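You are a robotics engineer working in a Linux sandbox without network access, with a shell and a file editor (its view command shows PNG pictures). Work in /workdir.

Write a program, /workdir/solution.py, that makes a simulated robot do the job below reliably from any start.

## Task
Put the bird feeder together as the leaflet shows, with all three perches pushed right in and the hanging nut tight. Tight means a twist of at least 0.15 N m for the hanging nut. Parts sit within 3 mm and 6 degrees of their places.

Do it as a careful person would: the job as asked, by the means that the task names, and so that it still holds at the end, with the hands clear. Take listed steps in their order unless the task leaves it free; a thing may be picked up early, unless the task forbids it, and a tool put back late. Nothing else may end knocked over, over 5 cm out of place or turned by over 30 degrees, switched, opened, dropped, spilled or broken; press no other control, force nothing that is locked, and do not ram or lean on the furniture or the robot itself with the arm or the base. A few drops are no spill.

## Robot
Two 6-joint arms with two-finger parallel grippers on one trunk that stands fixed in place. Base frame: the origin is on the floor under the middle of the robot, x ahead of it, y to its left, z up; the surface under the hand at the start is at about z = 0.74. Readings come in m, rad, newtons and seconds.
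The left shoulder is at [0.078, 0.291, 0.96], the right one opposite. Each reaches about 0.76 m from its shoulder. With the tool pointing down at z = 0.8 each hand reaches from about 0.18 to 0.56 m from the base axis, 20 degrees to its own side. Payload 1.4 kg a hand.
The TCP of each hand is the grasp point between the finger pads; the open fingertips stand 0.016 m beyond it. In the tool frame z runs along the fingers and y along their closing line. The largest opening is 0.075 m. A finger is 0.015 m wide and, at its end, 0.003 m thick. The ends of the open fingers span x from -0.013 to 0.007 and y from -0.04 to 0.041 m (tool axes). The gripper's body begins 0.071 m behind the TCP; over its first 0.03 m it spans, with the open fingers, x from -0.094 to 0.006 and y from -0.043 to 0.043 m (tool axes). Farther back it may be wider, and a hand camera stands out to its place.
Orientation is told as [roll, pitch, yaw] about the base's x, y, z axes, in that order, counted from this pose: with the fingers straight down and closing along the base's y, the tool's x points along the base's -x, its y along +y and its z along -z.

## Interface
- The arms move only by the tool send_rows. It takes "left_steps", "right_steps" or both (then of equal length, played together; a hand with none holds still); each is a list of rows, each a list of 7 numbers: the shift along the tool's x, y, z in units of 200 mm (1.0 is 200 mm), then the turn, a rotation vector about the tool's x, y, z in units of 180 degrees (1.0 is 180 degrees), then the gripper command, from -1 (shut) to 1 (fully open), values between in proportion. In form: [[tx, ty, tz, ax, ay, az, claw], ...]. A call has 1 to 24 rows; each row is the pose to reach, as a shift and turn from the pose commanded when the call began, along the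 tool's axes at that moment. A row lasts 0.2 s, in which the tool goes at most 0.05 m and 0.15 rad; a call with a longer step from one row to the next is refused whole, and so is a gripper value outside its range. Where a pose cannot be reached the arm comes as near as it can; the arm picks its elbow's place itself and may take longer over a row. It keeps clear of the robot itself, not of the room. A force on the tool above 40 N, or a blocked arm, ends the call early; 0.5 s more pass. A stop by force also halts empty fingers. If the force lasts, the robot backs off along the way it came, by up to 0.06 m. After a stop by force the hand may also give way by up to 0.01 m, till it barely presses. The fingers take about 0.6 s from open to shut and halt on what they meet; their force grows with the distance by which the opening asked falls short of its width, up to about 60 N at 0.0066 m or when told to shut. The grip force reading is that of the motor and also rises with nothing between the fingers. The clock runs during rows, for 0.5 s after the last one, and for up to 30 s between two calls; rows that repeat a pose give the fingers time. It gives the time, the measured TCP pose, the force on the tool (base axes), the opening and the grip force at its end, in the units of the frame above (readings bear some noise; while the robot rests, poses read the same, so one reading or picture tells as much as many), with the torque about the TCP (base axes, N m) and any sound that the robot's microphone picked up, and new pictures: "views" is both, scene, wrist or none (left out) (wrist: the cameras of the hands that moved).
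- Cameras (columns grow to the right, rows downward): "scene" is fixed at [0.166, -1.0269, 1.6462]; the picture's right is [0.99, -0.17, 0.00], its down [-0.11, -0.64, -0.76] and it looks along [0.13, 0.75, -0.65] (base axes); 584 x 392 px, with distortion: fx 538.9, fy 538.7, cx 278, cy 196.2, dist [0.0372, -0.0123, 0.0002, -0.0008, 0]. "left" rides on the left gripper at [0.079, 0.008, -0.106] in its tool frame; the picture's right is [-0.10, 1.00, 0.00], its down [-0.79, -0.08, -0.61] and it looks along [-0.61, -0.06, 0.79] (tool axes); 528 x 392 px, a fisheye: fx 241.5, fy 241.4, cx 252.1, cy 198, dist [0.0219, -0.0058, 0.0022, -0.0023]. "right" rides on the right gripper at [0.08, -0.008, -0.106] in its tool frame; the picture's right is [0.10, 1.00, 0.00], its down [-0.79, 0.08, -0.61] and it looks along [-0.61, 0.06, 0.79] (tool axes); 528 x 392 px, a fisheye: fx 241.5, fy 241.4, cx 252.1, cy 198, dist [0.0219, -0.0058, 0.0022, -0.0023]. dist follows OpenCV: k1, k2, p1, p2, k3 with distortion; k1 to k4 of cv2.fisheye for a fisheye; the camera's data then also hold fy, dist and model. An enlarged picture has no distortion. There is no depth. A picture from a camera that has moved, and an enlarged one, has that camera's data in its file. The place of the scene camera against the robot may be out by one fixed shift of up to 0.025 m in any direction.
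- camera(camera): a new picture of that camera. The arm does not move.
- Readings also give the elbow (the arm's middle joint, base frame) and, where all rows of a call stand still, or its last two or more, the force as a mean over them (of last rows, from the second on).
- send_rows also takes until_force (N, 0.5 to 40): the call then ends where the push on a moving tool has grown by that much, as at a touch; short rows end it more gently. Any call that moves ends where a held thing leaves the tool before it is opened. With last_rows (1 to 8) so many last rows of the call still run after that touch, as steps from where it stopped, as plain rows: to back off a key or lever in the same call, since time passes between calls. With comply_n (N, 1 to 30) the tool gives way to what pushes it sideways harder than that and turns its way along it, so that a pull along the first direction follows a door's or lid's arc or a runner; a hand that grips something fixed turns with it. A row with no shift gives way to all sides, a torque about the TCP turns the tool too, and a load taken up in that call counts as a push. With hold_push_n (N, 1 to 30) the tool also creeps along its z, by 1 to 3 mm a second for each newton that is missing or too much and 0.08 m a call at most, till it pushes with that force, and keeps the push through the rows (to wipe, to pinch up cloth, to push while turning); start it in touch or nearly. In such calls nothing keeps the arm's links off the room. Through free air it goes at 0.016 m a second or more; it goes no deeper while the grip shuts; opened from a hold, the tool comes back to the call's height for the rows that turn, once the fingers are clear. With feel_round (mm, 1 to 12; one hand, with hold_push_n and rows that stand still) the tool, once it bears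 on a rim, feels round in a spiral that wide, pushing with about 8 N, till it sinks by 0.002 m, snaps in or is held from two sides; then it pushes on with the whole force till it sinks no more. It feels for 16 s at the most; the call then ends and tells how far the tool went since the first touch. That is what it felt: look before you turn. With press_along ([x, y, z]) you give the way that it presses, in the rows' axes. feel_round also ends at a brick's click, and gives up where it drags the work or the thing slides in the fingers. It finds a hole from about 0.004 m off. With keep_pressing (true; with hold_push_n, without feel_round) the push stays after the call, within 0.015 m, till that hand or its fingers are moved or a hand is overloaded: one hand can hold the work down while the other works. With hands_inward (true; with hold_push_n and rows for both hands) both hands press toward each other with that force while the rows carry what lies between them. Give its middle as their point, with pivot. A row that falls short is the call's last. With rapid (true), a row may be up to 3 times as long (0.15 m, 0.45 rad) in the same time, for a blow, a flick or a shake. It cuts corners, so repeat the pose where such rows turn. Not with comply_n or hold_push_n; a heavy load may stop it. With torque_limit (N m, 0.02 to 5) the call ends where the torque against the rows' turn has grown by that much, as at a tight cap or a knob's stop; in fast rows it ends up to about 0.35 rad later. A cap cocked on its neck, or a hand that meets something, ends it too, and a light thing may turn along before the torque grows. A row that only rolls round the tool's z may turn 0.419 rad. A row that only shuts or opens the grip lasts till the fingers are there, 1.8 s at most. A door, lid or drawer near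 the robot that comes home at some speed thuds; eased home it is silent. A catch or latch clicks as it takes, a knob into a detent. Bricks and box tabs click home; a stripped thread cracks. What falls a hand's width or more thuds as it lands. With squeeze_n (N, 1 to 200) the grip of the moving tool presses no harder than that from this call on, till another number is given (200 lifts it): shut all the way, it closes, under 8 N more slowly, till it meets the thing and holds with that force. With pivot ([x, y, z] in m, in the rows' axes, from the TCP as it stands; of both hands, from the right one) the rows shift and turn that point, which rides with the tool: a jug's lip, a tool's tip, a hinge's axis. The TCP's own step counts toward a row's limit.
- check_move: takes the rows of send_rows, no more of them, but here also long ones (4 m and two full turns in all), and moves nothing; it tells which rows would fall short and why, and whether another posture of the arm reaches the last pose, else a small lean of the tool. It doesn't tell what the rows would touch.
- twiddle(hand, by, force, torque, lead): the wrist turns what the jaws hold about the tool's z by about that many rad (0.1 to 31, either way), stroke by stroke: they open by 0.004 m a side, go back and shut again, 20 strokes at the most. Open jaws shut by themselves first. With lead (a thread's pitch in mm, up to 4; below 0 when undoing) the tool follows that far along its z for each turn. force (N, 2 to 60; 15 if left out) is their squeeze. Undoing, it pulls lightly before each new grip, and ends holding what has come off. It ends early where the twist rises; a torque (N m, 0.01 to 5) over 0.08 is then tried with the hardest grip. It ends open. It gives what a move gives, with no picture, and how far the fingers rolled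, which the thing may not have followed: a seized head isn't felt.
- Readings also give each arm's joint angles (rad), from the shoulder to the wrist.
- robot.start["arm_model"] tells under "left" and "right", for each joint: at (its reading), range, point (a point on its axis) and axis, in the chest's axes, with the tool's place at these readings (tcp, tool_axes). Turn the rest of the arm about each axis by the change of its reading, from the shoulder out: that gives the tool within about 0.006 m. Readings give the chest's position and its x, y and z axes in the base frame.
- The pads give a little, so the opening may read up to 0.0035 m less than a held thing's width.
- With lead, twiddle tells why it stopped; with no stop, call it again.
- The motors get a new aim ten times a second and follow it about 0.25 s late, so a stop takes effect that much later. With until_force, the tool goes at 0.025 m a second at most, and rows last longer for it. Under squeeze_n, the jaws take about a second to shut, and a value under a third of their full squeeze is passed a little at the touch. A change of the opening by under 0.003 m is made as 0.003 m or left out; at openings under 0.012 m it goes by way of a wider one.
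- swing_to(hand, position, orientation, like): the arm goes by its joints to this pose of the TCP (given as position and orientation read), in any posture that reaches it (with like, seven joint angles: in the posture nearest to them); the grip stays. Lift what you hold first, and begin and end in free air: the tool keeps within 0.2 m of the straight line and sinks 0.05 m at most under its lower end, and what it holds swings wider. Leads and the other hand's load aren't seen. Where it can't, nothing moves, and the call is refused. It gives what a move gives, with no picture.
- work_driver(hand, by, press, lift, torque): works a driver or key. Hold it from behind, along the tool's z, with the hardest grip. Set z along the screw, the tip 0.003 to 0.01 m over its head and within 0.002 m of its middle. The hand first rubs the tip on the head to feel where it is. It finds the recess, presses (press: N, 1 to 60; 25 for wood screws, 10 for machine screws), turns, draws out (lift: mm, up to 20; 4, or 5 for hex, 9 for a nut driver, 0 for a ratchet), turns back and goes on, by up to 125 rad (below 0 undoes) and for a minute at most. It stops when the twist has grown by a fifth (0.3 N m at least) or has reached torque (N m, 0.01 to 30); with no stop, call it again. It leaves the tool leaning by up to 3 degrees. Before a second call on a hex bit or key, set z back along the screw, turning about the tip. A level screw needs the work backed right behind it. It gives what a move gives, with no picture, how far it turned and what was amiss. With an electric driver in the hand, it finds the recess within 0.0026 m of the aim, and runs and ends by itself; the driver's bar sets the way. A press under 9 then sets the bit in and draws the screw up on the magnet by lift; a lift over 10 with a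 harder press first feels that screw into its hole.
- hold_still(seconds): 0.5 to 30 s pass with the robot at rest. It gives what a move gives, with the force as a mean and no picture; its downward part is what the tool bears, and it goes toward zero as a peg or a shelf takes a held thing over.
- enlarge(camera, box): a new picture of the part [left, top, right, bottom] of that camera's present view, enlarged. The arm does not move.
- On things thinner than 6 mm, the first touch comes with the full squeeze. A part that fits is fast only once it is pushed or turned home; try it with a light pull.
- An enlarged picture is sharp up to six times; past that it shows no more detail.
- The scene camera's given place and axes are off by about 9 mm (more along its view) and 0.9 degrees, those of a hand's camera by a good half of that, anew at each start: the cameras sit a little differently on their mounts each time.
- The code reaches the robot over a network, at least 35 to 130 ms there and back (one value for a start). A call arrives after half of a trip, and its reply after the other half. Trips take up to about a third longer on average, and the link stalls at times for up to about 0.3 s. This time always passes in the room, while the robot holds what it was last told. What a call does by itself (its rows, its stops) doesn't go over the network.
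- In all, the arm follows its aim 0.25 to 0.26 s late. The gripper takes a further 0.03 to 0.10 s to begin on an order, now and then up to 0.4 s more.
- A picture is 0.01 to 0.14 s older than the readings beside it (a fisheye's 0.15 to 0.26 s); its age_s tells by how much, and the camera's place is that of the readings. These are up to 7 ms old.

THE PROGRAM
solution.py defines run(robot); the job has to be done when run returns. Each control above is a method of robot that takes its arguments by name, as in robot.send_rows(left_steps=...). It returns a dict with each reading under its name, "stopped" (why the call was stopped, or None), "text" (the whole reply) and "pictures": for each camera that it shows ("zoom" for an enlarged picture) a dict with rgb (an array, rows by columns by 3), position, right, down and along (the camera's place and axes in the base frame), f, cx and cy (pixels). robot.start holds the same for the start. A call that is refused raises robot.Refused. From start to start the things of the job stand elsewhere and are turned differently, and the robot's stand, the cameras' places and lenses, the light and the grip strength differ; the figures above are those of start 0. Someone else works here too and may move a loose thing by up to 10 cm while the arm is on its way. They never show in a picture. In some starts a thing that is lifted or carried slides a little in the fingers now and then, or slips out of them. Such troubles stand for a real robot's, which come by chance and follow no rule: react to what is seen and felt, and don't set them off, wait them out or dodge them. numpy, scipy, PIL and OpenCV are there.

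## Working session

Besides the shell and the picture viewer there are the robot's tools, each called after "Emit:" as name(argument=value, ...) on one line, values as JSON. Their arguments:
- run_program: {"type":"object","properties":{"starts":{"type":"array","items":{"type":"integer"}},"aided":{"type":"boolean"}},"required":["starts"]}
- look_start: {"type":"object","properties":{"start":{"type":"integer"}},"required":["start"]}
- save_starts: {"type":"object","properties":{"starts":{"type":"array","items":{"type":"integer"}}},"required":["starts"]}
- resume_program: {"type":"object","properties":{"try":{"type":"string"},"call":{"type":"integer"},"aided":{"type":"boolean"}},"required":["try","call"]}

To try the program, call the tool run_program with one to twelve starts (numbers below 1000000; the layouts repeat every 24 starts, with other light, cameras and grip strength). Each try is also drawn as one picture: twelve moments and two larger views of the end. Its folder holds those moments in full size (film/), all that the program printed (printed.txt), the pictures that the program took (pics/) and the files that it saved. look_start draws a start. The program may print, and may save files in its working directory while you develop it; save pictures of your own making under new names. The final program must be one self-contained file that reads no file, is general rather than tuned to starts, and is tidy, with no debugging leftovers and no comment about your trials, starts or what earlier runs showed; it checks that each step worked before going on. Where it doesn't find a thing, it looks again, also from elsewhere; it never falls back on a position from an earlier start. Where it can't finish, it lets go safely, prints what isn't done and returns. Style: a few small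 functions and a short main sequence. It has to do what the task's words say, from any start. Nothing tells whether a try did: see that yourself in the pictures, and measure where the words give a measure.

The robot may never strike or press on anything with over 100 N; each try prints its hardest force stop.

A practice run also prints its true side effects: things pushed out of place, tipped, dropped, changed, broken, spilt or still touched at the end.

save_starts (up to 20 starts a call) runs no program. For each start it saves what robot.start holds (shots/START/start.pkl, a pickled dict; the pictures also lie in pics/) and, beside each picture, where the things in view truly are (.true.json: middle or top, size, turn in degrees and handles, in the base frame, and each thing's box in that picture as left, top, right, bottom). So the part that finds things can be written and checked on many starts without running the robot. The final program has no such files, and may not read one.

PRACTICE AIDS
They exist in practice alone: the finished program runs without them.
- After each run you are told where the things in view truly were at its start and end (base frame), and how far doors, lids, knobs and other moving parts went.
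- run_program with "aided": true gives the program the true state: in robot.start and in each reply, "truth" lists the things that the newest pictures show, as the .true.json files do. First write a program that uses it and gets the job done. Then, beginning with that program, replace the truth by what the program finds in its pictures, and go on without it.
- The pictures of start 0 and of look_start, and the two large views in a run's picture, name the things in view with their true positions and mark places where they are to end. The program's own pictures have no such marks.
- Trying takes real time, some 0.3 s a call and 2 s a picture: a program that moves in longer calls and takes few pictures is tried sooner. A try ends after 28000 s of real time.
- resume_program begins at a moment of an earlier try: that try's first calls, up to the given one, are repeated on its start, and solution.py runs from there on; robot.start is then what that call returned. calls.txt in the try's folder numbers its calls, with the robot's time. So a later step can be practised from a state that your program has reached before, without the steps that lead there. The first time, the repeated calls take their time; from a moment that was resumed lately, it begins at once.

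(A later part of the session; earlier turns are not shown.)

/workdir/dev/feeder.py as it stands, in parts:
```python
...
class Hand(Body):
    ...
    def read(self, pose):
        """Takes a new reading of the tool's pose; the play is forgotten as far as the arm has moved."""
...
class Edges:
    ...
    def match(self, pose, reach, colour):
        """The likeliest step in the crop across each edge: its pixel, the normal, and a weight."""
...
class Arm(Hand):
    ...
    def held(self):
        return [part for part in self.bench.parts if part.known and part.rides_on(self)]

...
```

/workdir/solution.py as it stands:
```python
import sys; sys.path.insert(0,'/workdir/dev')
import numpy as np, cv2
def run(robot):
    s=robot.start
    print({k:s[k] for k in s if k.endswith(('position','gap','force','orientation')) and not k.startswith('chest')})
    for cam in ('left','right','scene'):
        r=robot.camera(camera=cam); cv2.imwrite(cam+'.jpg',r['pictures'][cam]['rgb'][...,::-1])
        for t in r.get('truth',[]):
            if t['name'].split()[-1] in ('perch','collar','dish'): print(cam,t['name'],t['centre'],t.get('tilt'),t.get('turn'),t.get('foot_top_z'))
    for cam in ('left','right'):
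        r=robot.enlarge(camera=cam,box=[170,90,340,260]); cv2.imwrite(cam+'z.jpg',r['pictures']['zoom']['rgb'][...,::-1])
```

Emit:
resume_program(try="085_start146", call=376, aided=true)

```text
start 146: the program ran to its end; ended at 548 s after 5 calls; force stops 0; side effects: bf perch2 is still touched; picture: runs/092_start146/film.png
truly, at the start (base frame, m): feeder dish middle [0.351, 0.061, 0.84], turned -124.0 degrees; seed cone middle [0.548, 0.143, 0.762], turned 55.0 degrees; port collar middle [0.549, 0.227, 0.778], turned 9.0 degrees; perch middle [0.366, -0.169, 0.763], turned -89.0 degrees; perch middle [0.368, -0.229, 0.763], turned -89.0 degrees; perch middle [0.369, -0.289, 0.763], turned -89.0 degrees; seed tube middle [0.302, 0.217, 0.791], turned -70.0 degrees; feeder roof middle [0.545, -0.155, 0.765], turned -75.0 degrees; hanging nut middle [0.406, -0.332, 0.758], turned -70.0 degrees; bird feeder parts board middle [0.431, 0.003, 0.751], turned -89.0 degrees
truly, at the end (base frame, m): feeder dish middle [0.426, 0.09, 0.84], turned 17.0 degrees; port collar middle [0.418, 0.092, 0.792], turned -103.0 degrees; perch middle [0.472, 0.141, 0.784], turned 139.0 degrees; perch middle [0.446, 0.025, 0.785], turned 15.0 degrees; perch middle [0.362, 0.107, 0.797], turned -102.0 degrees; seed tube middle [0.302, 0.217, 0.791], turned -70.0 degrees; feeder roof middle [0.545, -0.155, 0.765], turned -75.0 degrees; hanging nut middle [0.406, -0.331, 0.758], turned -70.0 degrees; bird feeder parts board middle [0.431, 0.003, 0.751], turned -89.0 degrees; bird feeder leaflet middle [0.755, 0.036, 0.873], turned -83.0 degrees
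{'left_position': [0.3865, 0.2277, 0.8367], 'left_orientation': [0.853, 0.599, 2.396], 'left_force': [-0.1, -0.5, 0.6], 'left_finger_gap': 0.0, 'left_gripper_force': 40.5, 'right_position': [0.3459, 0.1217, 0.8135], 'right_orientation': [0.059, -0.316, -0.222], 'right_force': [-5.9, -1.6, 0.8], 'right_finger_gap': 0.0104, 'right_gripper_force': 53.3}
left feeder dish [0.426, 0.09, 0.84] 0 None [0.749, 0.931]
left port collar [0.418, 0.092, 0.792] 0 None [0.762, 0.822]
left perch [0.472, 0.141, 0.784] 94 None [0.775, 0.794]
left perch [0.446, 0.025, 0.785] 94 None [0.775, 0.794]
left perch [0.362, 0.107, 0.797] 90 None [0.791, 0.804]
right feeder dish [0.426, 0.09, 0.84] 0 None [0.749, 0.931]
right port collar [0.418, 0.092, 0.792] 0 None [0.762, 0.822]
right perch [0.472, 0.141, 0.784] 94 None [0.775, 0.794]
right perch [0.446, 0.025, 0.785] 94 None [0.775, 0.794]
right perch [0.362, 0.107, 0.797] 90 None [0.791, 0.804]
scene feeder dish [0.426, 0.09, 0.84] 0 None [0.749, 0.931]
scene port collar [0.418, 0.092, 0.792] 0 None [0.762, 0.822]
scene perch [0.472, 0.141, 0.784] 94 None [0.775, 0.794]
scene perch [0.446, 0.025, 0.785] 94 None [0.775, 0.794]
scene perch [0.362, 0.107, 0.797] 90 None [0.791, 0.804]
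```

```bash
cd /workdir && cp keep/v1.py solution.py; ls runs/*/log.txt | sed 's/runs.//; s/_start.*//' | sort | uniq -c | tail -20; df -h . | tail -1; du -sh runs
```

```text
      1 062
      1 063
      1 064
      1 065
      1 066
      1 067
      1 069
      1 070
      1 071
      1 072
      1 073
      1 074
      1 075
      2 076
      3 077
      2 078
      1 079
      1 080
      6 081
      6 091
/dev/vda        252G  6.5G   75G   9% /
5.0G	runs
```

```bash
cd /workdir && ls runs/*/log.txt | sed 's/runs.//; s/_start.*//' | sort | uniq -c | awk '$1>2' | tr '\n' ';'; cat > dev/t_fall.py <<'EOF'
import glob,re,sys,collections
import numpy as np
rows=[]; held=[]
for f in sorted(glob.glob('/workdir/runs/0[4-9]*/log.txt')):
    L=open(f).read().split('\n'); prev=None; ctx=''
    for l in L:
        m=re.match(r'\s*(\d+)\s+[\d.]+ > (\w+)',l)
        if m and m[2] not in('watch_across',): ctx=m[2]
        if m and m[2]=='watch_across': ctx='across'
        m=re.match(r'\s*(\d+)\s+[\d.]+ see (\w) (\w+) (ok|NO) agree ([\d.]+) chi ([\d.]+) size (\d+)( vs [\d.]+)? \[(.*?)\]',l)
        if not m: continue
        cur=(int(m[1]),m[2],m[3],m[4],float(m[5]),float(m[6]),m[9])
        if prev and prev[3]=='NO' and prev[4]>0 and prev[1:3]==cur[1:3] and cur[0]==prev[0]+1 and ctx not in('try_place','sweep','examine'):
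            rows.append((cur[2],ctx,f[14:26],prev[0],cur[1],prev[4],prev[5],cur[3],cur[4],cur[5],cur[6]))
        if cur[2]=='perch' and ctx in('enter','across'): held.append((ctx,cur[4]))
        prev=cur
for r in sorted(rows):
    if r[7]=='ok': print(*r)
print(collections.Counter((r[0],r[1]) for r in rows if r[7]=='NO'))
for c in('enter','across'): print(c,np.sort([h[1] for h in held if h[0]==c])[:25],sum(h[0]==c for h in held))
EOF
python3 dev/t_fall.py | cut -c1-170 | tail -120
```

```text
      3 077;      6 081;      6 091;collar across 061_start64/ 318 L 0.5 12.5 ok 0.71 1.2 -0.7 -3.9 -1.9  0.9  1.5  0.4
collar across 061_start64/ 376 L 0.45 0.9 ok 0.72 0.7  2.9  1.   0.8 -0.8 -0.7  1.5
collar across 071_start38/ 755 L 0.42 22.9 ok 0.72 2.5 -3.  -0.9 -6.7  1.4  1.9 -3.2
collar across 071_start38/ 854 L 0.52 18.3 ok 0.69 2.9 -6.5 -0.1 -4.4 -1.1  0.9  7. 
collar across 078_start44/ 248 L 0.74 25.0 ok 0.76 0.7  0.2 -4.5 -0.1 -0.1  0.5 -0.1
collar across 091_start146 198 L 0.75 30.4 ok 0.76 6.9 -12.8 -10.2   1.5  -0.    0.   -0.5
collar across 091_start182 383 R 0.29 24.5 ok 0.69 2.0  0.9  4.   3.6 -0.2 -6.7  3. 
collar confirm 078_start44/ 724 L 0.53 4.6 ok 0.59 0.4 -0.3 -4.2  0.3 -0.8  0.6  0.1
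collar confirm 081_start32/ 665 L 0.54 3.2 ok 0.56 0.1 -0.2 -1.3 -1.   0.3  0.7 -0.2
collar confirm 081_start65/ 840 L 0.54 2.9 ok 0.57 0.2  1.2  2.3 -0.2  0.   0.4  0.4
collar enter 077_start61/ 547 R 0.55 5.2 ok 0.57 0.1  1.  -0.8 -1.3  0.2  0.2 -0. 
collar enter 081_start27/ 180 L 0.38 6.5 ok 0.78 10.6  6.1  8.   2.3 11.1 -8.5 -0.2
collar enter 091_start182 378 L 0.32 8.6 ok 0.72 3.0 -4.5 -1.5 -4.   0.9  7.1  5.4
collar grasp 058_start40/ 145 L 0.55 3.8 ok 0.61 0.8 -0.2 -0.1 -2.5 -0.3  0.2 -4.1
collar grasp 069_start37/ 260 L 0.88 56.1 ok 0.9 8.2 20.6  7.9  3.7  0.8 -2.1  4.1
collar grasp 071_start38/ 344 L 0.8 29.7 ok 0.79 1.4  0.2 -1.5 -1.7  0.9  0.1 -6.5
collar grasp 071_start38/ 809 R 0.64 29.7 ok 0.67 2.8 -9.3  5.6 -2.7  0.7  1.3  2.9
collar grasp 077_start61/ 277 R 0.8 45.8 ok 0.82 2.2 -7.5  2.2  2.1  1.4  0.7  1.7
collar grasp 078_start63/ 149 L 0.84 27.8 ok 0.81 1.5  1.3  0.6 -2.4 -0.1  0.6 -6.2
collar grasp 081_start27/ 155 L 0.85 27.8 ok 0.88 2.2 -1.5  4.3 -3.1  0.1  0.9 -0.1
collar grasp 081_start36/ 458 R 0.52 2.7 ok 0.56 0.2  0.5  2.2 -0.4  0.  -0.1  0.5
collar grasp 081_start47/ 177 L 0.94 37.5 ok 0.91 0.1  0.2  1.3 -1.1  0.1  0.2  0.2
collar grasp 091_start146 187 R 0.44 40.0 ok 0.78 11.6 18.1  8.1 -4.3  0.1 -0.3  0.2
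collar let_go 076_start59/ 527 L 0.54 0.9 ok 0.61 0.1 -1.6 -2.6  0.2 -0.4  0.3 -0.6
cone grasp 076_start43/ 107 L 0.9 45.9 ok 0.88 2.1 -6.1 -3.8  0.2 -0.6  0.8 -0. 
dish  043_start9/l 369 R 0.54 0.3 ok 0.58 0.5 -0.8  0.  -0.   0.   0.   5. 
dish across 054_start10/ 471 R 0.55 2.5 ok 0.64 0.2 -1.3  1.3 -0.   0.   0.  -1.5
dish across 061_start64/ 392 L 0.43 1.0 ok 0.65 0.3  1.5  1.9 -0.1  0.  -0.  -0. 
dish across 062_start64/ 537 R 0.75 53.3 ok 0.89 9.1  6.9  6.4  2.3 -0.1  0.4 -7.4
dish across 077_start61/ 427 L 0.53 2.0 ok 0.65 0.7 -1.6 -3.  -0.1 -0.3  0.2 -0.1
dish across 078_start44/ 400 R 0.53 4.7 ok 0.75 0.3 -3.   2.7 -1.  -0.   0.2  0.1
dish confirm 071_start38/ 793 L 0.74 27.5 ok 0.86 6.0 -4.1  2.9 -6.6  0.9  1.4 -2.6
dish grasp 071_start38/ 742 R 0.72 33.4 ok 0.66 6.6 -19.7   8.5  -6.1  -0.2   1.1   9.8
dish grasp 071_start38/ 843 R 0.49 3.2 ok 0.77 4.1 -2.1  0.7 -0.5  1.4  0.5 -7.6
dish let_go 071_start38/ 723 L 0.14 28.2 ok 0.75 24.5 -49.7  24.4 -12.5   2.    2.2 -12.5
dish push_home 057_start7/l 728 L 0.49 1.3 ok 0.64 0.6  3.7  1.  -0.3 -0.1  0.  -0.5
dish push_home 081_start32/ 675 L 0.54 1.2 ok 0.76 0.7  6.6  1.1 -1.  -0.4  0.  -0.2
nut  045_start9/l 459 R 0.55 1.4 ok 0.67 0.8 -0.3  0.2  0.4 -4.5  1.3 -2.8
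nut  045_start9/l 475 R 0.52 12.4 ok 0.66 3.5 -0.  -1.4 -0.3  0.9 -0.1  0.1
nut  045_start9/l 499 L 0.26 20.9 ok 0.83 4.3 -0.5 -7.  -2.7 -2.1 -0.4 -5.8
nut confirm 081_start36/ 764 L 0.63 34.7 ok 0.73 2.8 -5.2  4.1 -0.4 -0.2 -0.9  9.2
nut grasp 057_start7/l 523 R 0.39 2.8 ok 0.66 5.0  0.5 -0.5  1.5 -7.3 10.2 -5. 
nut grasp 057_start7/l 546 R 0.5 18.4 ok 0.7 2.0 -0.1  0.6 -0.7 -5.   6.7 -1.3
nut set_down 081_start27/ 506 R 0.46 4.6 ok 0.55 1.1 -0.3 -0.7  0.6  0.5 -7.1  2. 
nut set_down 081_start36/ 504 R 0.53 1.5 ok 0.55 0.3  0.3  0.   0.7  3.5 -0.8  0.8
perch across 061_start64/ 370 L 0.46 0.8 ok 0.76 0.2 -0.4  0.1 -0.5  2.1  1.8  1.2
perch across 061_start64/ 389 L 0.55 10.6 ok 0.75 1.0 1.1 2.7 0.7 3.8 3.9 0.3
perch across 062_start64/ 539 R 0.18 0.6 ok 0.83 8.1  7.9  7.6  3.9 -1.7  2.5  0.2
perch across 062_start64/ 554 L 0.88 73.6 ok 0.95 6.5 -7.8 -6.5 -3.6  0.7  0.3 -0.4
perch across 062_start64/ 558 R 0.52 36.2 ok 0.81 5.0  6.6  5.4  3.6 -1.9  3.4  0.2
perch grasp 050_start10/ 192 R 0.2 0.1 ok 0.98 0.4  0.   1.6  0.9 -0.  -0.   0. 
perch grasp 051_start10/ 217 R 0.11 0.4 ok 0.95 0.5  0.5  1.2  0.9  0.  -0.1  0. 
perch grasp 078_start63/ 273 R 0.81 47.6 ok 0.94 0.4 -0.4  6.9  0.3  0.   0.1  0.9
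perch grasp 078_start63/ 353 R 0.96 37.5 ok 0.94 0.3 -0.3  5.3 -0.5 -0.   0.3  0.7
perch grasp 091_start146 228 L 0.94 30.0 ok 0.93 1.5 -9.8 -4.4  3.5 -0.5  0.3  0.5
perch let_go 052_start10/ 470 L 0.18 19.9 ok 0.77 16.5   5.9   9.7 -15.3  -1.3   0.6   2.5
perch let_go 058_start40/ 244 R 0.53 2.2 ok 0.55 0.5 -1.3 -4.   0.   0.  -0.5  1.9
perch push_home 057_start7/l 714 L 0.07 23.2 ok 0.91 3.3 -5.4 -0.   1.  -3.6  0.8  6.4
perch push_home 076_start43/ 694 L 0.48 4.5 ok 0.86 0.3 -0.5 -1.   0.4  2.2  1.4  1.8
perch push_home 076_start59/ 761 L 0.23 28.1 ok 0.92 1.2  0.4  3.8  0.6 -0.1 -1.  -4. 
roof confirm 071_start38/ 789 R 0.86 30.1 ok 0.89 1.1  3.3 -2.2 -3.8  1.9  1.4 -0.3
roof enter 076_start43/ 440 R 0.45 4.5 ok 0.55 0.2 -0.8  0.2 -1.4 -1.5  1.   0.1
roof tighten 081_start36/ 754 L 0.9 28.7 ok 0.92 0.9 -5.1  0.5 -0.5 -0.1 -0.5 -0.1
tube grasp 069_start37/ 234 L 0.09 0.0 ok 0.62 33.7 -42.6 -22.3  -9.5  -0.6   2.   -0.9
tube grasp 071_start38/ 673 L 0.5 2.7 ok 0.78 3.7  6.8  2.4 -1.4  2.1 -6.2 -0.1
tube grasp 081_start65/ 443 L 0.49 6.1 ok 0.84 2.7  0.  -0.2 -6.7  1.5 -0.1 -0.1
Counter({('perch', 'grasp'): 9, ('collar', 'confirm'): 6, ('perch', 'confirm'): 5, ('collar', 'enter'): 5, ('collar', 'across'): 4, ('dish', 'set_down'): 4, ('nut', 'gras
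enter [0.65 0.71 0.78 0.83 0.83 0.84 0.87 0.87 0.88 0.89 0.89 0.9  0.9  0.9
 0.91 0.91 0.92 0.92 0.92 0.92 0.92 0.92 0.92 0.93 0.93] 82
across [0.   0.   0.   0.   0.   0.   0.   0.   0.   0.   0.18 0.46 0.52 0.55
 0.61 0.62 0.67 0.71 0.71 0.72 0.73 0.73 0.74 0.74 0.75] 142
```

```bash
cd /workdir && awk '$1<=202' runs/091_start146/log.txt | grep -v -E 'sink want|ERR|grip|try_place' | cut -c1-200 | head -120
```

```text
   2    2.6 see L fingertips ok agree 0.93 chi 1.2 size 150 [-0.5 -2.   3.4  0.1 -0.  -0.1] 0.1s
   5   10.2 see R fingertips ok agree 0.94 chi 3.2 size 150 [-6.7 -1.4  3.5  0.2  0.1 -0.2] 0.1s
   6   15.0 > sweep ['dish']
   8   15.0 see L dish ok agree 0.83 chi 4.7 size 125 vs 0.79 [ -4.3 -12.2  -9.3   2.8  -2.2   2.3] 1.7s
  11   23.3 see L dish ok agree 0.85 chi 2.7 size 72 [-12.7 -11.2   2.7  -1.6   0.7  -0.8] 0.3s
  13   27.3 see L dish ok agree 0.83 chi 10.8 size 199 [ 2.6 -5.4  5.  -0.6  0.3  0.3] 0.5s
  16   36.9 see L dish NO agree 0.21 chi 37.9 size 200 [ -7.2 -14.7  11.1  -1.2  -0.4  -0.3] 0.3s
  17   36.9 see L dish NO agree 0.93 chi 31.9 size 200 [ 33.6 -59.1   2.9  -0.7   0.5   3.2] 0.3s
  18   36.9 see L dish NO agree 0.23 chi 52.3 size 200 [ -5.5 -16.7  15.8  -1.7  -0.8  -0.1] 0.3s
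  19   36.9 see L dish NO agree 0.93 chi 31.9 size 200 [ 33.6 -59.    2.9  -0.7   0.5   3.2] 0.3s
  20   36.9 see R dish ok agree 0.68 chi 15.3 size 49 vs 0.67 [ 60.5 -58.4 -14.4  -2.3  -4.9  -1.7] 0.4s
  20   36.9 > sweep []
  22   42.8 see L dish ok agree 0.89 chi 22.6 size 102 vs 0.89 [-30.6   6.2   2.2  -0.7   0.2  -0.2] 0.8s
  24   47.3 see L dish ok agree 0.92 chi 8.6 size 200 [-2.6 -3.3  2.4 -0.3  0.2 -0.1] 0.4s
  27   55.6 see L dish ok agree 0.90 chi 4.8 size 200 [ 2.8 -0.7  1.1 -0.4 -0.3  0.1] 0.2s
  34   69.1 see R dish NO agree 0.90 chi 33.2 size 111 [20.5 29.6  8.8  1.4 -2.8  1.9] 0.2s
  35   69.1 see R dish ok agree 0.90 chi 8.6 size 106 [20.4 30.2  8.   1.9 -1.8  3.9] 0.3s
  38   79.7 see R dish ok agree 0.93 chi 7.7 size 200 [ 5.3  8.8  4.7  1.6 -0.4  0.3] 0.3s
  41   84.5 see R dish ok agree 0.92 chi 17.6 size 200 vs 0.91 [ 4.3 10.9  2.2  1.3 -0.3  0.4] 0.6s
  43   90.0 see R dish ok agree 0.78 chi 18.7 size 200 vs 0.77 [ 2.7  6.4  2.8  1.2 -1.2  0.9] 0.6s
  46   96.9 see R dish ok agree 0.91 chi 19.9 size 200 vs 0.91 [-0.3 -7.1 -8.  -0.8  0.2 -0.1] 0.6s
  48  100.8 see R dish ok agree 0.81 chi 3.0 size 200 [ 0.1 -0.7 -1.1 -0.3 -0.1  0.1] 0.3s
  53  106.9    truth [('dish', 0.0, 0, 0)]
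  54  106.9 see L dish NO agree 0.41 chi 30.8 size 177 [-25.   -4.3  -0.3  -0.2   0.5  -1.3] 0.4s
  55  106.9 see L dish ok agree 0.84 chi 5.2 size 139 [-27.7 -10.   -3.8   0.5   0.3  -2. ] 0.6s
  55  106.9 > sweep ['roof', 'collar', 'cone', 'tube', 'perch', 'perch', 'perch', 'nut']
  57  106.9 see L roof NO agree 0.14 chi 17.8 size 166 vs 0.12 [-14.8  39.8  -1.2   5.    2.4  -0.1] 0.3s
  58  106.9 see L roof NO agree 0.15 chi 5.9 size 162 vs 0.14 [13.3 23.5  0.7 -0.3 -0.4 -0. ] 0.3s
  59  106.9 see L collar ok agree 0.85 chi 7.3 size 154 vs 0.59 [25.4 -7.2 -0.8  0.1  0.1 -0.9] 2.0s
  60  106.9 see L cone ok agree 0.98 chi 2.2 size 61 [10.2 -0.1 -0.4 -0.   0.   0. ] 0.3s
  61  106.9 see L tube ok agree 0.87 chi 3.8 size 80 [-12.   14.9  -0.4  -0.   -0.   -0. ] 0.3s
  62  106.9 see L perch NO agree 0.35 chi 4.2 size 112 vs 0.28 [-16.2  -5.6   1.4   0.    0.    1.1] 1.6s
  63  106.9 see L perch NO agree 0.31 chi 2.9 size 126 vs 0.21 [14.1 -1.3  0.3 -0.   0.7  1.2] 0.9s
  64  106.9 see L perch NO agree 0.35 chi 4.3 size 112 vs 0.31 [-16.3  -5.8   1.9   0.   -0.3   1.1] 0.5s
  65  106.9 see L perch NO agree 0.31 chi 0.1 size 126 vs 0.18 [-1.2 -1.6  0.7  0.  -0.6  0.9] 1.3s
  66  106.9 see L perch NO agree 0.35 chi 4.2 size 112 vs 0.30 [-16.3  -5.6   0.7   0.   -0.8   1. ] 1.1s
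  67  106.9 see L perch NO agree 0.31 chi 0.9 size 126 vs 0.19 [-6.6 -0.5  1.6  0.  -1.2  0.8] 1.0s
  68  106.9 see L nut NO agree 0.19 chi 6.4 size 70 vs 0.18 [-11.6 -13.2   0.   -0.3   0.7   0.9] 2.0s
  69  106.9 see L nut NO agree 0.24 chi 3.8 size 78 vs 0.23 [ 0.5  0.8  0.3 -1.5 -5.6 -3.3] 2.0s
  71  106.9 see R roof ok agree 0.76 chi 10.2 size 164 vs 0.67 [28.4  4.6 -5.6 -0.4  0.1 -0. ] 0.3s
  72  106.9 see R perch ok agree 0.98 chi 0.7 size 114 vs 0.55 [-2.4 -0.1 -3.2  0.  -0.3  1.6] 0.8s
  73  106.9 see R perch ok agree 0.97 chi 9.5 size 134 vs 0.53 [26.   3.  -0.9  0.  -0.1  1.7] 1.2s
  74  106.9 see R perch ok agree 0.98 chi 0.8 size 128 vs 0.32 [-5.3  2.7 -2.2  0.  -0.7  1.5] 0.6s
  75  106.9 see R nut ok agree 0.93 chi 1.8 size 86 vs 0.71 [-5.7  2.1 -1.7  0.3 -1.   1.1] 1.7s
  76  106.9    truth [('dish', 0.0, 0, 0)]
  76  106.9 left base [-6.18 -0.73 -3.33] off [ 0.42 -0.55 -0.39  3.64 -1.65 -0.82] sd [0.58 0.46 0.5  0.36 0.17 0.39] sag [ 0.    1.63  0.49  4.13  3.68 -0.  ] cam [ 0.03  3.23  4.38  0.57 -0.23  0.1
  76  106.9 right base [ 6.17  0.74 -0.16] off [-0.34  0.03 -0.05  1.72 -1.52  0.16] sd [0.6  0.48 0.58 0.71 0.13 0.35] sag [ 0.    1.81  0.44  4.36  2.52 -0.  ] cam [-6.8   2.4   3.94  0.46  0.13 -0.
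  76  106.9 dish True [370.3  -1.8 840. ] z axis [ 0. -0.  1.] yaw 28.2
  76  106.9 roof True [ 540.5 -158.1  765.5] z axis [-0.  0.  1.] yaw 0.0
  76  106.9 collar True [528.7 228.4 778.5] z axis [ 0. -0.  1.] yaw 39.1
  76  106.9 cone True [528.2 135.7 762.5] z axis [0. 0. 1.] yaw -0.0
  76  106.9 tube True [283.6 210.8 791.5] z axis [-0.  0.  1.] yaw -0.0
  76  106.9 perch True [ 365.3 -171.7  760.2] z axis [-1.   -0.03 -0.01] yaw 2.1
  76  106.9 perch True [ 368.5 -291.   762.7] z axis [-1.   -0.03 -0.  ] yaw 2.7
  76  106.9 perch True [ 367.4 -231.2  760.8] z axis [-1.   -0.03 -0.01] yaw 2.1
  76  106.9 nut True [ 406.8 -333.4  757.1] z axis [-0.87 -0.34 -0.36] yaw 20.9
  76  106.9 board [[0.245, -0.425], [0.585, 0.415]]
  76  106.9 MARK s0 call 76
  77  106.9 see R dish ok agree 0.74 chi 10.2 size 167 vs 0.74 [17.3  1.1 -3.9 -0.4 -0.1  1.1] 0.7s
  78  106.9 see R roof ok agree 0.87 chi 2.8 size 156 [ 2.3  1.3 -1.9 -0.1  0.1  0.2] 0.2s
  79  106.9 see L collar ok agree 0.86 chi 0.4 size 147 [ 0.4 -0.1 -0.5  0.1  0.1 -0. ] 0.6s
  80  106.9 see L cone ok agree 0.98 chi 0.1 size 60 [ 0.2 -0.1 -0.2  0.   0.1 -0. ] 0.1s
  81  106.9 see L tube ok agree 0.88 chi 0.1 size 80 [-0.1 -0.1 -0.  -0.  -0.   0. ] 0.2s
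  82  106.9 see R perch ok agree 0.98 chi 0.1 size 114 [ 0.3  0.3 -0.6  0.  -0.1 -0. ] 0.2s
  83  106.9 see R perch ok agree 0.98 chi 0.5 size 134 [ 0.5 -0.1 -0.6 -0.1 -0.3 -0. ] 0.1s
  84  106.9 see R perch ok agree 0.98 chi 0.2 size 127 [ 0.2  0.2 -0.6 -0.  -0.1 -0. ] 0.1s
  85  106.9 see R nut ok agree 0.93 chi 0.4 size 87 [ 0.6  0.  -1.  -0.2  0.  -0.1] 0.3s
  85  106.9 > sweep []
  85  106.9 > plan cone left 0.40 0s
  85  106.9 > grasp left cone
  89  136.2 see L cone ok agree 0.92 chi 8.6 size 177 [-5.1 -7.7 -1.9  0.   0.1 -0.8] 0.2s
  91  138.2 see L cone ok agree 0.87 chi 3.1 size 200 [ 0.3 -1.  -0.5  0.  -0.  -0.1] 0.1s
  97  146.7 see L cone ok agree 0.92 chi 0.3 size 197 [-0.2 -0.3  0.1 -1.   0.   0. ] 0.3s
 101  158.5 see L dish ok agree 0.96 chi 24.4 size 200 vs 0.96 [-19.3   1.6   0.9  -0.1   0.2   0. ] 0.4s
 102  158.5 see L rod ok agree 0.79 chi 0.5 size 114 [-0.   0.3 -0.  -0.2 -0.  -0. ] 0.2s
 104  162.7 > enter 
 106  163.7 see L cone ok agree 0.92 chi 0.1 size 199 [ 0.  -0.1  0.  -0.1 -0.   0. ] 0.1s
 107  163.7 see L dish ok agree 0.97 chi 5.7 size 200 [-1.8 -2.4  1.2 -0.2  0.1 -0.1] 0.2s
 108  163.7 see L rod NO agree 0.00 chi 0.0 size 167 [0. 0. 0. 0. 0. 0.] 0.1s
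 112  168.3    sink from [ -0.3   0.1 184.1  -0.4  -1.3  -0.8] doubt 0.57
 116  175.2    sink from [ 0.7  1.8 65.7  0.6  0.4 -0.1] doubt 1.20
 118  177.3 > let_go 
 120  180.7 > confirm 
 121  180.7 see L dish ok agree 0.88 chi 5.7 size 200 [ 1.5 -1.1  2.1 -0.1 -0.2  0.1] 0.3s
 122  180.7 see L cone ok agree 0.89 chi 2.8 size 160 [-0.6  0.8 -0.8  0.1 -0.1  0. ] 0.2s
 122  180.7    seat cone [ 0.5 -0.8 -0.6]
 123  180.7    truth [('dish', 0.0, 0, 0), ('cone', 0.0, 13, 0)]
 123  180.7 MARK s1 call 123
 125  185.3 see L dish ok agree 0.79 chi 14.0 size 187 vs 0.79 [-3.4  4.7 -4.1  0.6  0.3 -0.1] 0.6s
 126  185.3 see R roof ok agree 0.88 chi 3.2 size 155 [ 1.8  1.3 -1.6 -0.1  0.   0.1] 0.2s
 127  185.3 see L collar ok agree 0.88 chi 21.5 size 150 vs 0.88 [-1.1  4.5 -1.3  0.2  0.2  0.3] 0.7s
 128  185.3 see L tube ok agree 0.88 chi 14.7 size 80 vs 0.88 [-0.3  3.7 -0.5  0.1  0.  -0.1] 0.2s
 129  185.3 see R perch ok agree 0.98 chi 0.3 size 113 [ 0.1  0.2  0.   0.1 -0.1 -0. ] 0.1s
 130  185.3 see R perch ok agree 0.98 chi 0.2 size 133 [ 0.2 -0.  -0.2 -0.1 -0.2  0. ] 0.1s
 131  185.3 see R perch ok agree 0.98 chi 0.1 size 127 [ 0.1  0.1 -0.2  0.  -0.1 -0. ] 0.1s
 132  185.3 see R nut ok agree 0.92 chi 0.2 size 86 [ 0.4  0.  -0.6 -0.1  0.   0. ] 0.2s
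 132  185.3 > sweep []
 132  185.3 > plan collar left 0.49 0s
 132  185.3 > find_lugs 
 134  191.7 see L dish ok agree 0.83 chi 11.9 size 200 [-0.5 -4.9  0.6 -0.2  0.1 -0.1] 0.3s
 135  191.7 see L lugs ok agree 0.92 chi 0.8 size 200 vs 0.91 [ 0.  -0.6 -0.5 -0.  -0.   0.1] 0.8s
 135  191.7 > grasp left collar
 138  199.2 see L collar ok agree 0.91 chi 10.0 size 200 [ 0.2  1.2 -2.8  0.4  0.5  0.1] 0.4s
 140  201.3 see L collar ok agree 0.91 chi 11.6 size 200 vs 0.91 [ 0.8  1.6 -2.7  0.4  0.2 -0.1] 0.6s
 145  208.9 see L collar ok agree 0.93 chi 1.8 size 200 [-0.3 -2.5  0.7  0.  -0.2 -0.2] 0.4s
 147  212.9 see L dish ok agree 0.96 chi 6.4 size 200 [-2.1 -1.8  2.3 -0.2  0.3 -0.1] 0.3s
 148  212.9 see L rod ok agree 0.93 chi 0.5 size 116 [ 0.1 -0.1  0.1  0.1  0.   0. ] 0.1s
 151  219.2 see L collar ok agree 0.85 chi 0.1 size 200 [ 0.1  0.   0.1  0.1 -0.1 -0.1] 0.4s
 152  223.3 > enter 
 154  225.0 see L collar ok agree 0.79 chi 0.0 size 200 [ 0.  0.  0.  0. -0.  0.] 0.3s
 155  225.0 see L dish ok agree 0.94 chi 2.0 size 200 [ 0.7 -0.9  0.9 -0.1 -0.2 -0.1] 0.3s
 158  228.8    sink from [-1.5  1.6 24.9  0.4  0.7 -0.2] doubt 0.42
 160  230.8 > let_go 
 162  233.9 > confirm 
 163  233.9 see L dish ok agree 0.92 chi 5.0 size 200 [-0.8 -1.1  1.4 -0.1 -0.  -0.2] 0.4s
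 164  233.9 see L collar ok agree 0.80 chi 0.4 size 200 [ 0.2  0.4  0.1 -0.2 -0.   0.2] 0.6s
 164  233.9    seat collar [0.2 0.2 0.2]
 165  233.9    truth [('dish', 0.0, 0, 0), ('cone', 0.0, 13, 0), ('coll', 8.0, 13, 0)]
 165  233.9 MARK s2 call 165
 167  239.1 see L dish ok agree 0.74 chi 10.5 size 190 [-3.4  4.3 -2.6  0.4  0.3 -0.1] 0.4s
```

```bash
cd /workdir && for f in runs/0[4-9]*/log.txt; do grep -h -E '(left|right) base' $f | head -2 | sed -E 's/.*(left|right) base (\[[^]]*\]) off (\[[^]]*\]).*sag (\[[^]]*\]).*/\2 \3/' | tr '\n' ' ' | awk -v f=$(echo $f | cut -d/ -f2) 'NF{print f, $0}'; done | tr -s ' ' | cut -c1-170 | tail -45
```

```text
050_start10 [-0. 0. 0.5] [-0.01 -0.1 -0.05 -1.26 1.45 -2.11] [0. 0. 0.13] [-0.03 -0.07 -0.06 -1.51 0.02 0.4 ] 
051_start10 [-0. 0. 0.7] [ 0.01 -0.08 -0.06 -1.27 1.44 -2.25] [0. 0. 0.33] [-0.02 -0.06 -0.06 -1.29 -0.02 0.4 ] 
056_start7 [-0. 0. 0.57] [-0.01 -0.02 -0.02 -0.01 1.77 -3.73] [0. 0. 0.] [ 0. -0. 0. 0. -0. 0.] 
057_start7 [-5.95 -1.3 0.29] [ 0.23 -0.55 0.08 -0.25 2.84 -1.22] [ 5.94 1.3 -2.03] [-0.31 -0.6 0.4 1.75 -1.67 -0.32] 
058_start40 [-3.42 -3.18 0.49] [-0.11 0.41 1. 0.31 1.19 -0.52] [ 3.43 3.18 -0.89] [-0.5 -0.25 0.64 2.08 0.86 -0.27] 
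059_start64 [-6.6 -2.51 0.65] [ 0.06 0.04 -0.35 0.32 1.66 -0.41] [ 6.57 2.48 -0.46] [ 0.13 -0.59 0.12 2.23 0.94 -0.46] 
061_start64 [-2.59 -3.67 2.52] [-0.13 -0.49 0.74 -0.09 1.01 -0.51] [ 2.46 3.67 -0.24] [-0.43 0.16 0.53 2.08 1.2 -0.11] 
065_start88 [-3.16 -3.97 2.89] [-0.06 -0.59 1.04 -0.15 1.22 -0.66] [3.12 3.98 1.5 ] [-0.44 0.04 0.52 1.81 1.04 -0.38] 
066_start37 [ 0.26 2.03 -0.66] [ 0.3 -0.39 -0.15 1.91 -1.23 -0.41] [-0.27 -2. -2.36] [0.14 0.04 0.1 3.51 2.3 3.23] 
070_start38 [ 5.08 0.71 -3.55] [-0.55 -0.51 -0.09 3.35 -2.71 0.83] [-5.11 -0.62 -0.08] [-0.14 -1.22 0.42 0.49 0.93 -0.36] 
071_start38 [ 5.03 0.7 -3.7 ] [-0.58 -0.13 -0.05 3.31 -2.6 0.63] [-5.06 -0.61 0.19] [-0.12 -0.53 0.64 0.29 1.13 -0.43] 
075_start35 [-7.01 2.37 0.33] [ 0.33 -0.72 0.12 -2.49 0.07 2.6 ] [ 6.94 -2.38 -1.98] [-0.08 0.03 -0.21 2.09 0.9 2.47] 
076_start43 [ 0.32 -0.46 1.18] [-0.05 0.05 -0.06 0.03 1.42 -0.62] [-0.32 0.45 2.54] [-0.05 -0.27 0.11 -1.17 -0.44 1.91] 
076_start59 [-7.49 2.2 1.44] [ 0.29 -0.57 0.14 -2.55 -0.02 2.43] [ 7.48 -2.2 -0.25] [-0.11 0.32 -0.14 1.83 0.71 2.25] 
077_start39 [ 7.62 0.25 -1.33] [-0.26 -0.25 -0.14 1.33 0.51 -1.89] [-7.62 -0.25 2.18] [-0.09 -0.23 0.01 -3.36 -0. 2.38] 
077_start41 [ 0.92 -0.93 0.8 ] [ 0.18 -0.59 0.11 2.56 -0.91 -0.38] [-1. 0.95 -0.42] [-0.22 0.48 0.26 3.9 1.72 -0.7 ] 
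077_start61 [ 0.77 5.32 -2.07] [ 0.79 -0.31 -0.28 2.21 -1.17 -0.53] [-0.79 -5.27 0.95] [0.64 0.16 0.38 3.05 2.32 2.95] 
078_start44 [-1.36 -2.21 -1.74] [-0.52 -0.45 0.21 0.55 -0.66 -2.77] [1.33 2.16 0.25] [-0.72 -0.43 0.3 1.38 -1. -0.37] 
078_start63 [ 7.42 -0.1 -1.52] [-0.35 -0.55 0.03 1.48 0.65 -2.02] [-7.48 0.1 0.88] [ 0.1 -0.42 -0.11 -3.22 0.08 2.75] 
081_start27 [15.27 -0.62 -0.02] [-0.4 -0.55 -0.21 5.07 -0.04 -0.5 ] [-15.47 0.66 3.14] [ 0.05 -0.36 -0.04 -2.93 0.72 -1.35] 
081_start32 [12.15 1.82 2.05] [-0.37 -0.51 0.77 2. -0.55 -0.24] [-12.27 -1.77 1.26] [ 0.11 -0.01 0.16 -3.37 0.1 4.06] 
081_start36 [-1.78 -2.62 -2.21] [-0.15 -0.07 0.13 3.69 2.69 -0.73] [ 1.63 2.5 -1.73] [ 0.25 -0.53 0.24 2.51 -1.03 -1.93] 
081_start46 [11.83 2.23 -0.4 ] [-0.18 -0.75 0.2 3.59 -0.45 1.45] [-11.98 -2.16 0.22] [ 0.32 -0.14 -0.05 -1.79 1. 1.48] 
081_start47 [ 3.96 -3.6 4.23] [-0.33 -0.58 0.02 0.96 3.2 -0.95] [-3.97 3.62 4.82] [-0.19 0.42 -0. -2.97 -1.33 -3.47] 
081_start65 [-0.3 -0.68 -1.93] [-0.1 -0.82 -0.37 3.15 -1.17 -0.75] [ 0.27 0.7 -3.84] [-0.07 0.32 0.28 4.87 1.73 -0.51] 
091_start146 [-6.18 -0.73 -3.33] [ 0.42 -0.55 -0.39 3.64 -1.65 -0.82] [ 6.17 0.74 -0.16] [-0.34 0.03 -0.05 1.72 -1.52 0.16] 
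091_start158 [ 6.35 0.73 -4.89] [-0.54 -0.35 -0.32 3.4 -2.62 0.79] [-6.36 -0.65 1.25] [-0.24 -0.38 0.61 0.01 1.19 -0.46] 
091_start167 [ 4.62 -4.21 3.26] [-0.18 -0.39 -0.08 1.02 3.24 -0.59] [-4.64 4.22 1.9 ] [-0.17 -0.05 -0.1 -2.55 -1.05 -2.8 ] 
091_start170 [ 2.4 0.77 -2.35] [-0.5 -0.55 -0.26 3.33 -1.62 -0.28] [-2.4 -0.79 -1.87] [-0.89 -0.02 -0.04 2.67 -1.69 -0.02] 
091_start182 [ 5.93 0.73 -3.8 ] [-0.51 -0.31 -0.19 3.21 -2.66 0.97] [-5.96 -0.65 0.59] [-0.21 -0.3 0.47 0.27 1.23 -0.09] 
091_start191 [ 4.61 -2.85 1.79] [-0.01 -0.41 -0.02 1.25 3.12 -0.72] [-4.64 2.86 1.79] [ 0. -0.12 -0.02 -2.58 -1.03 -3.17] 
```

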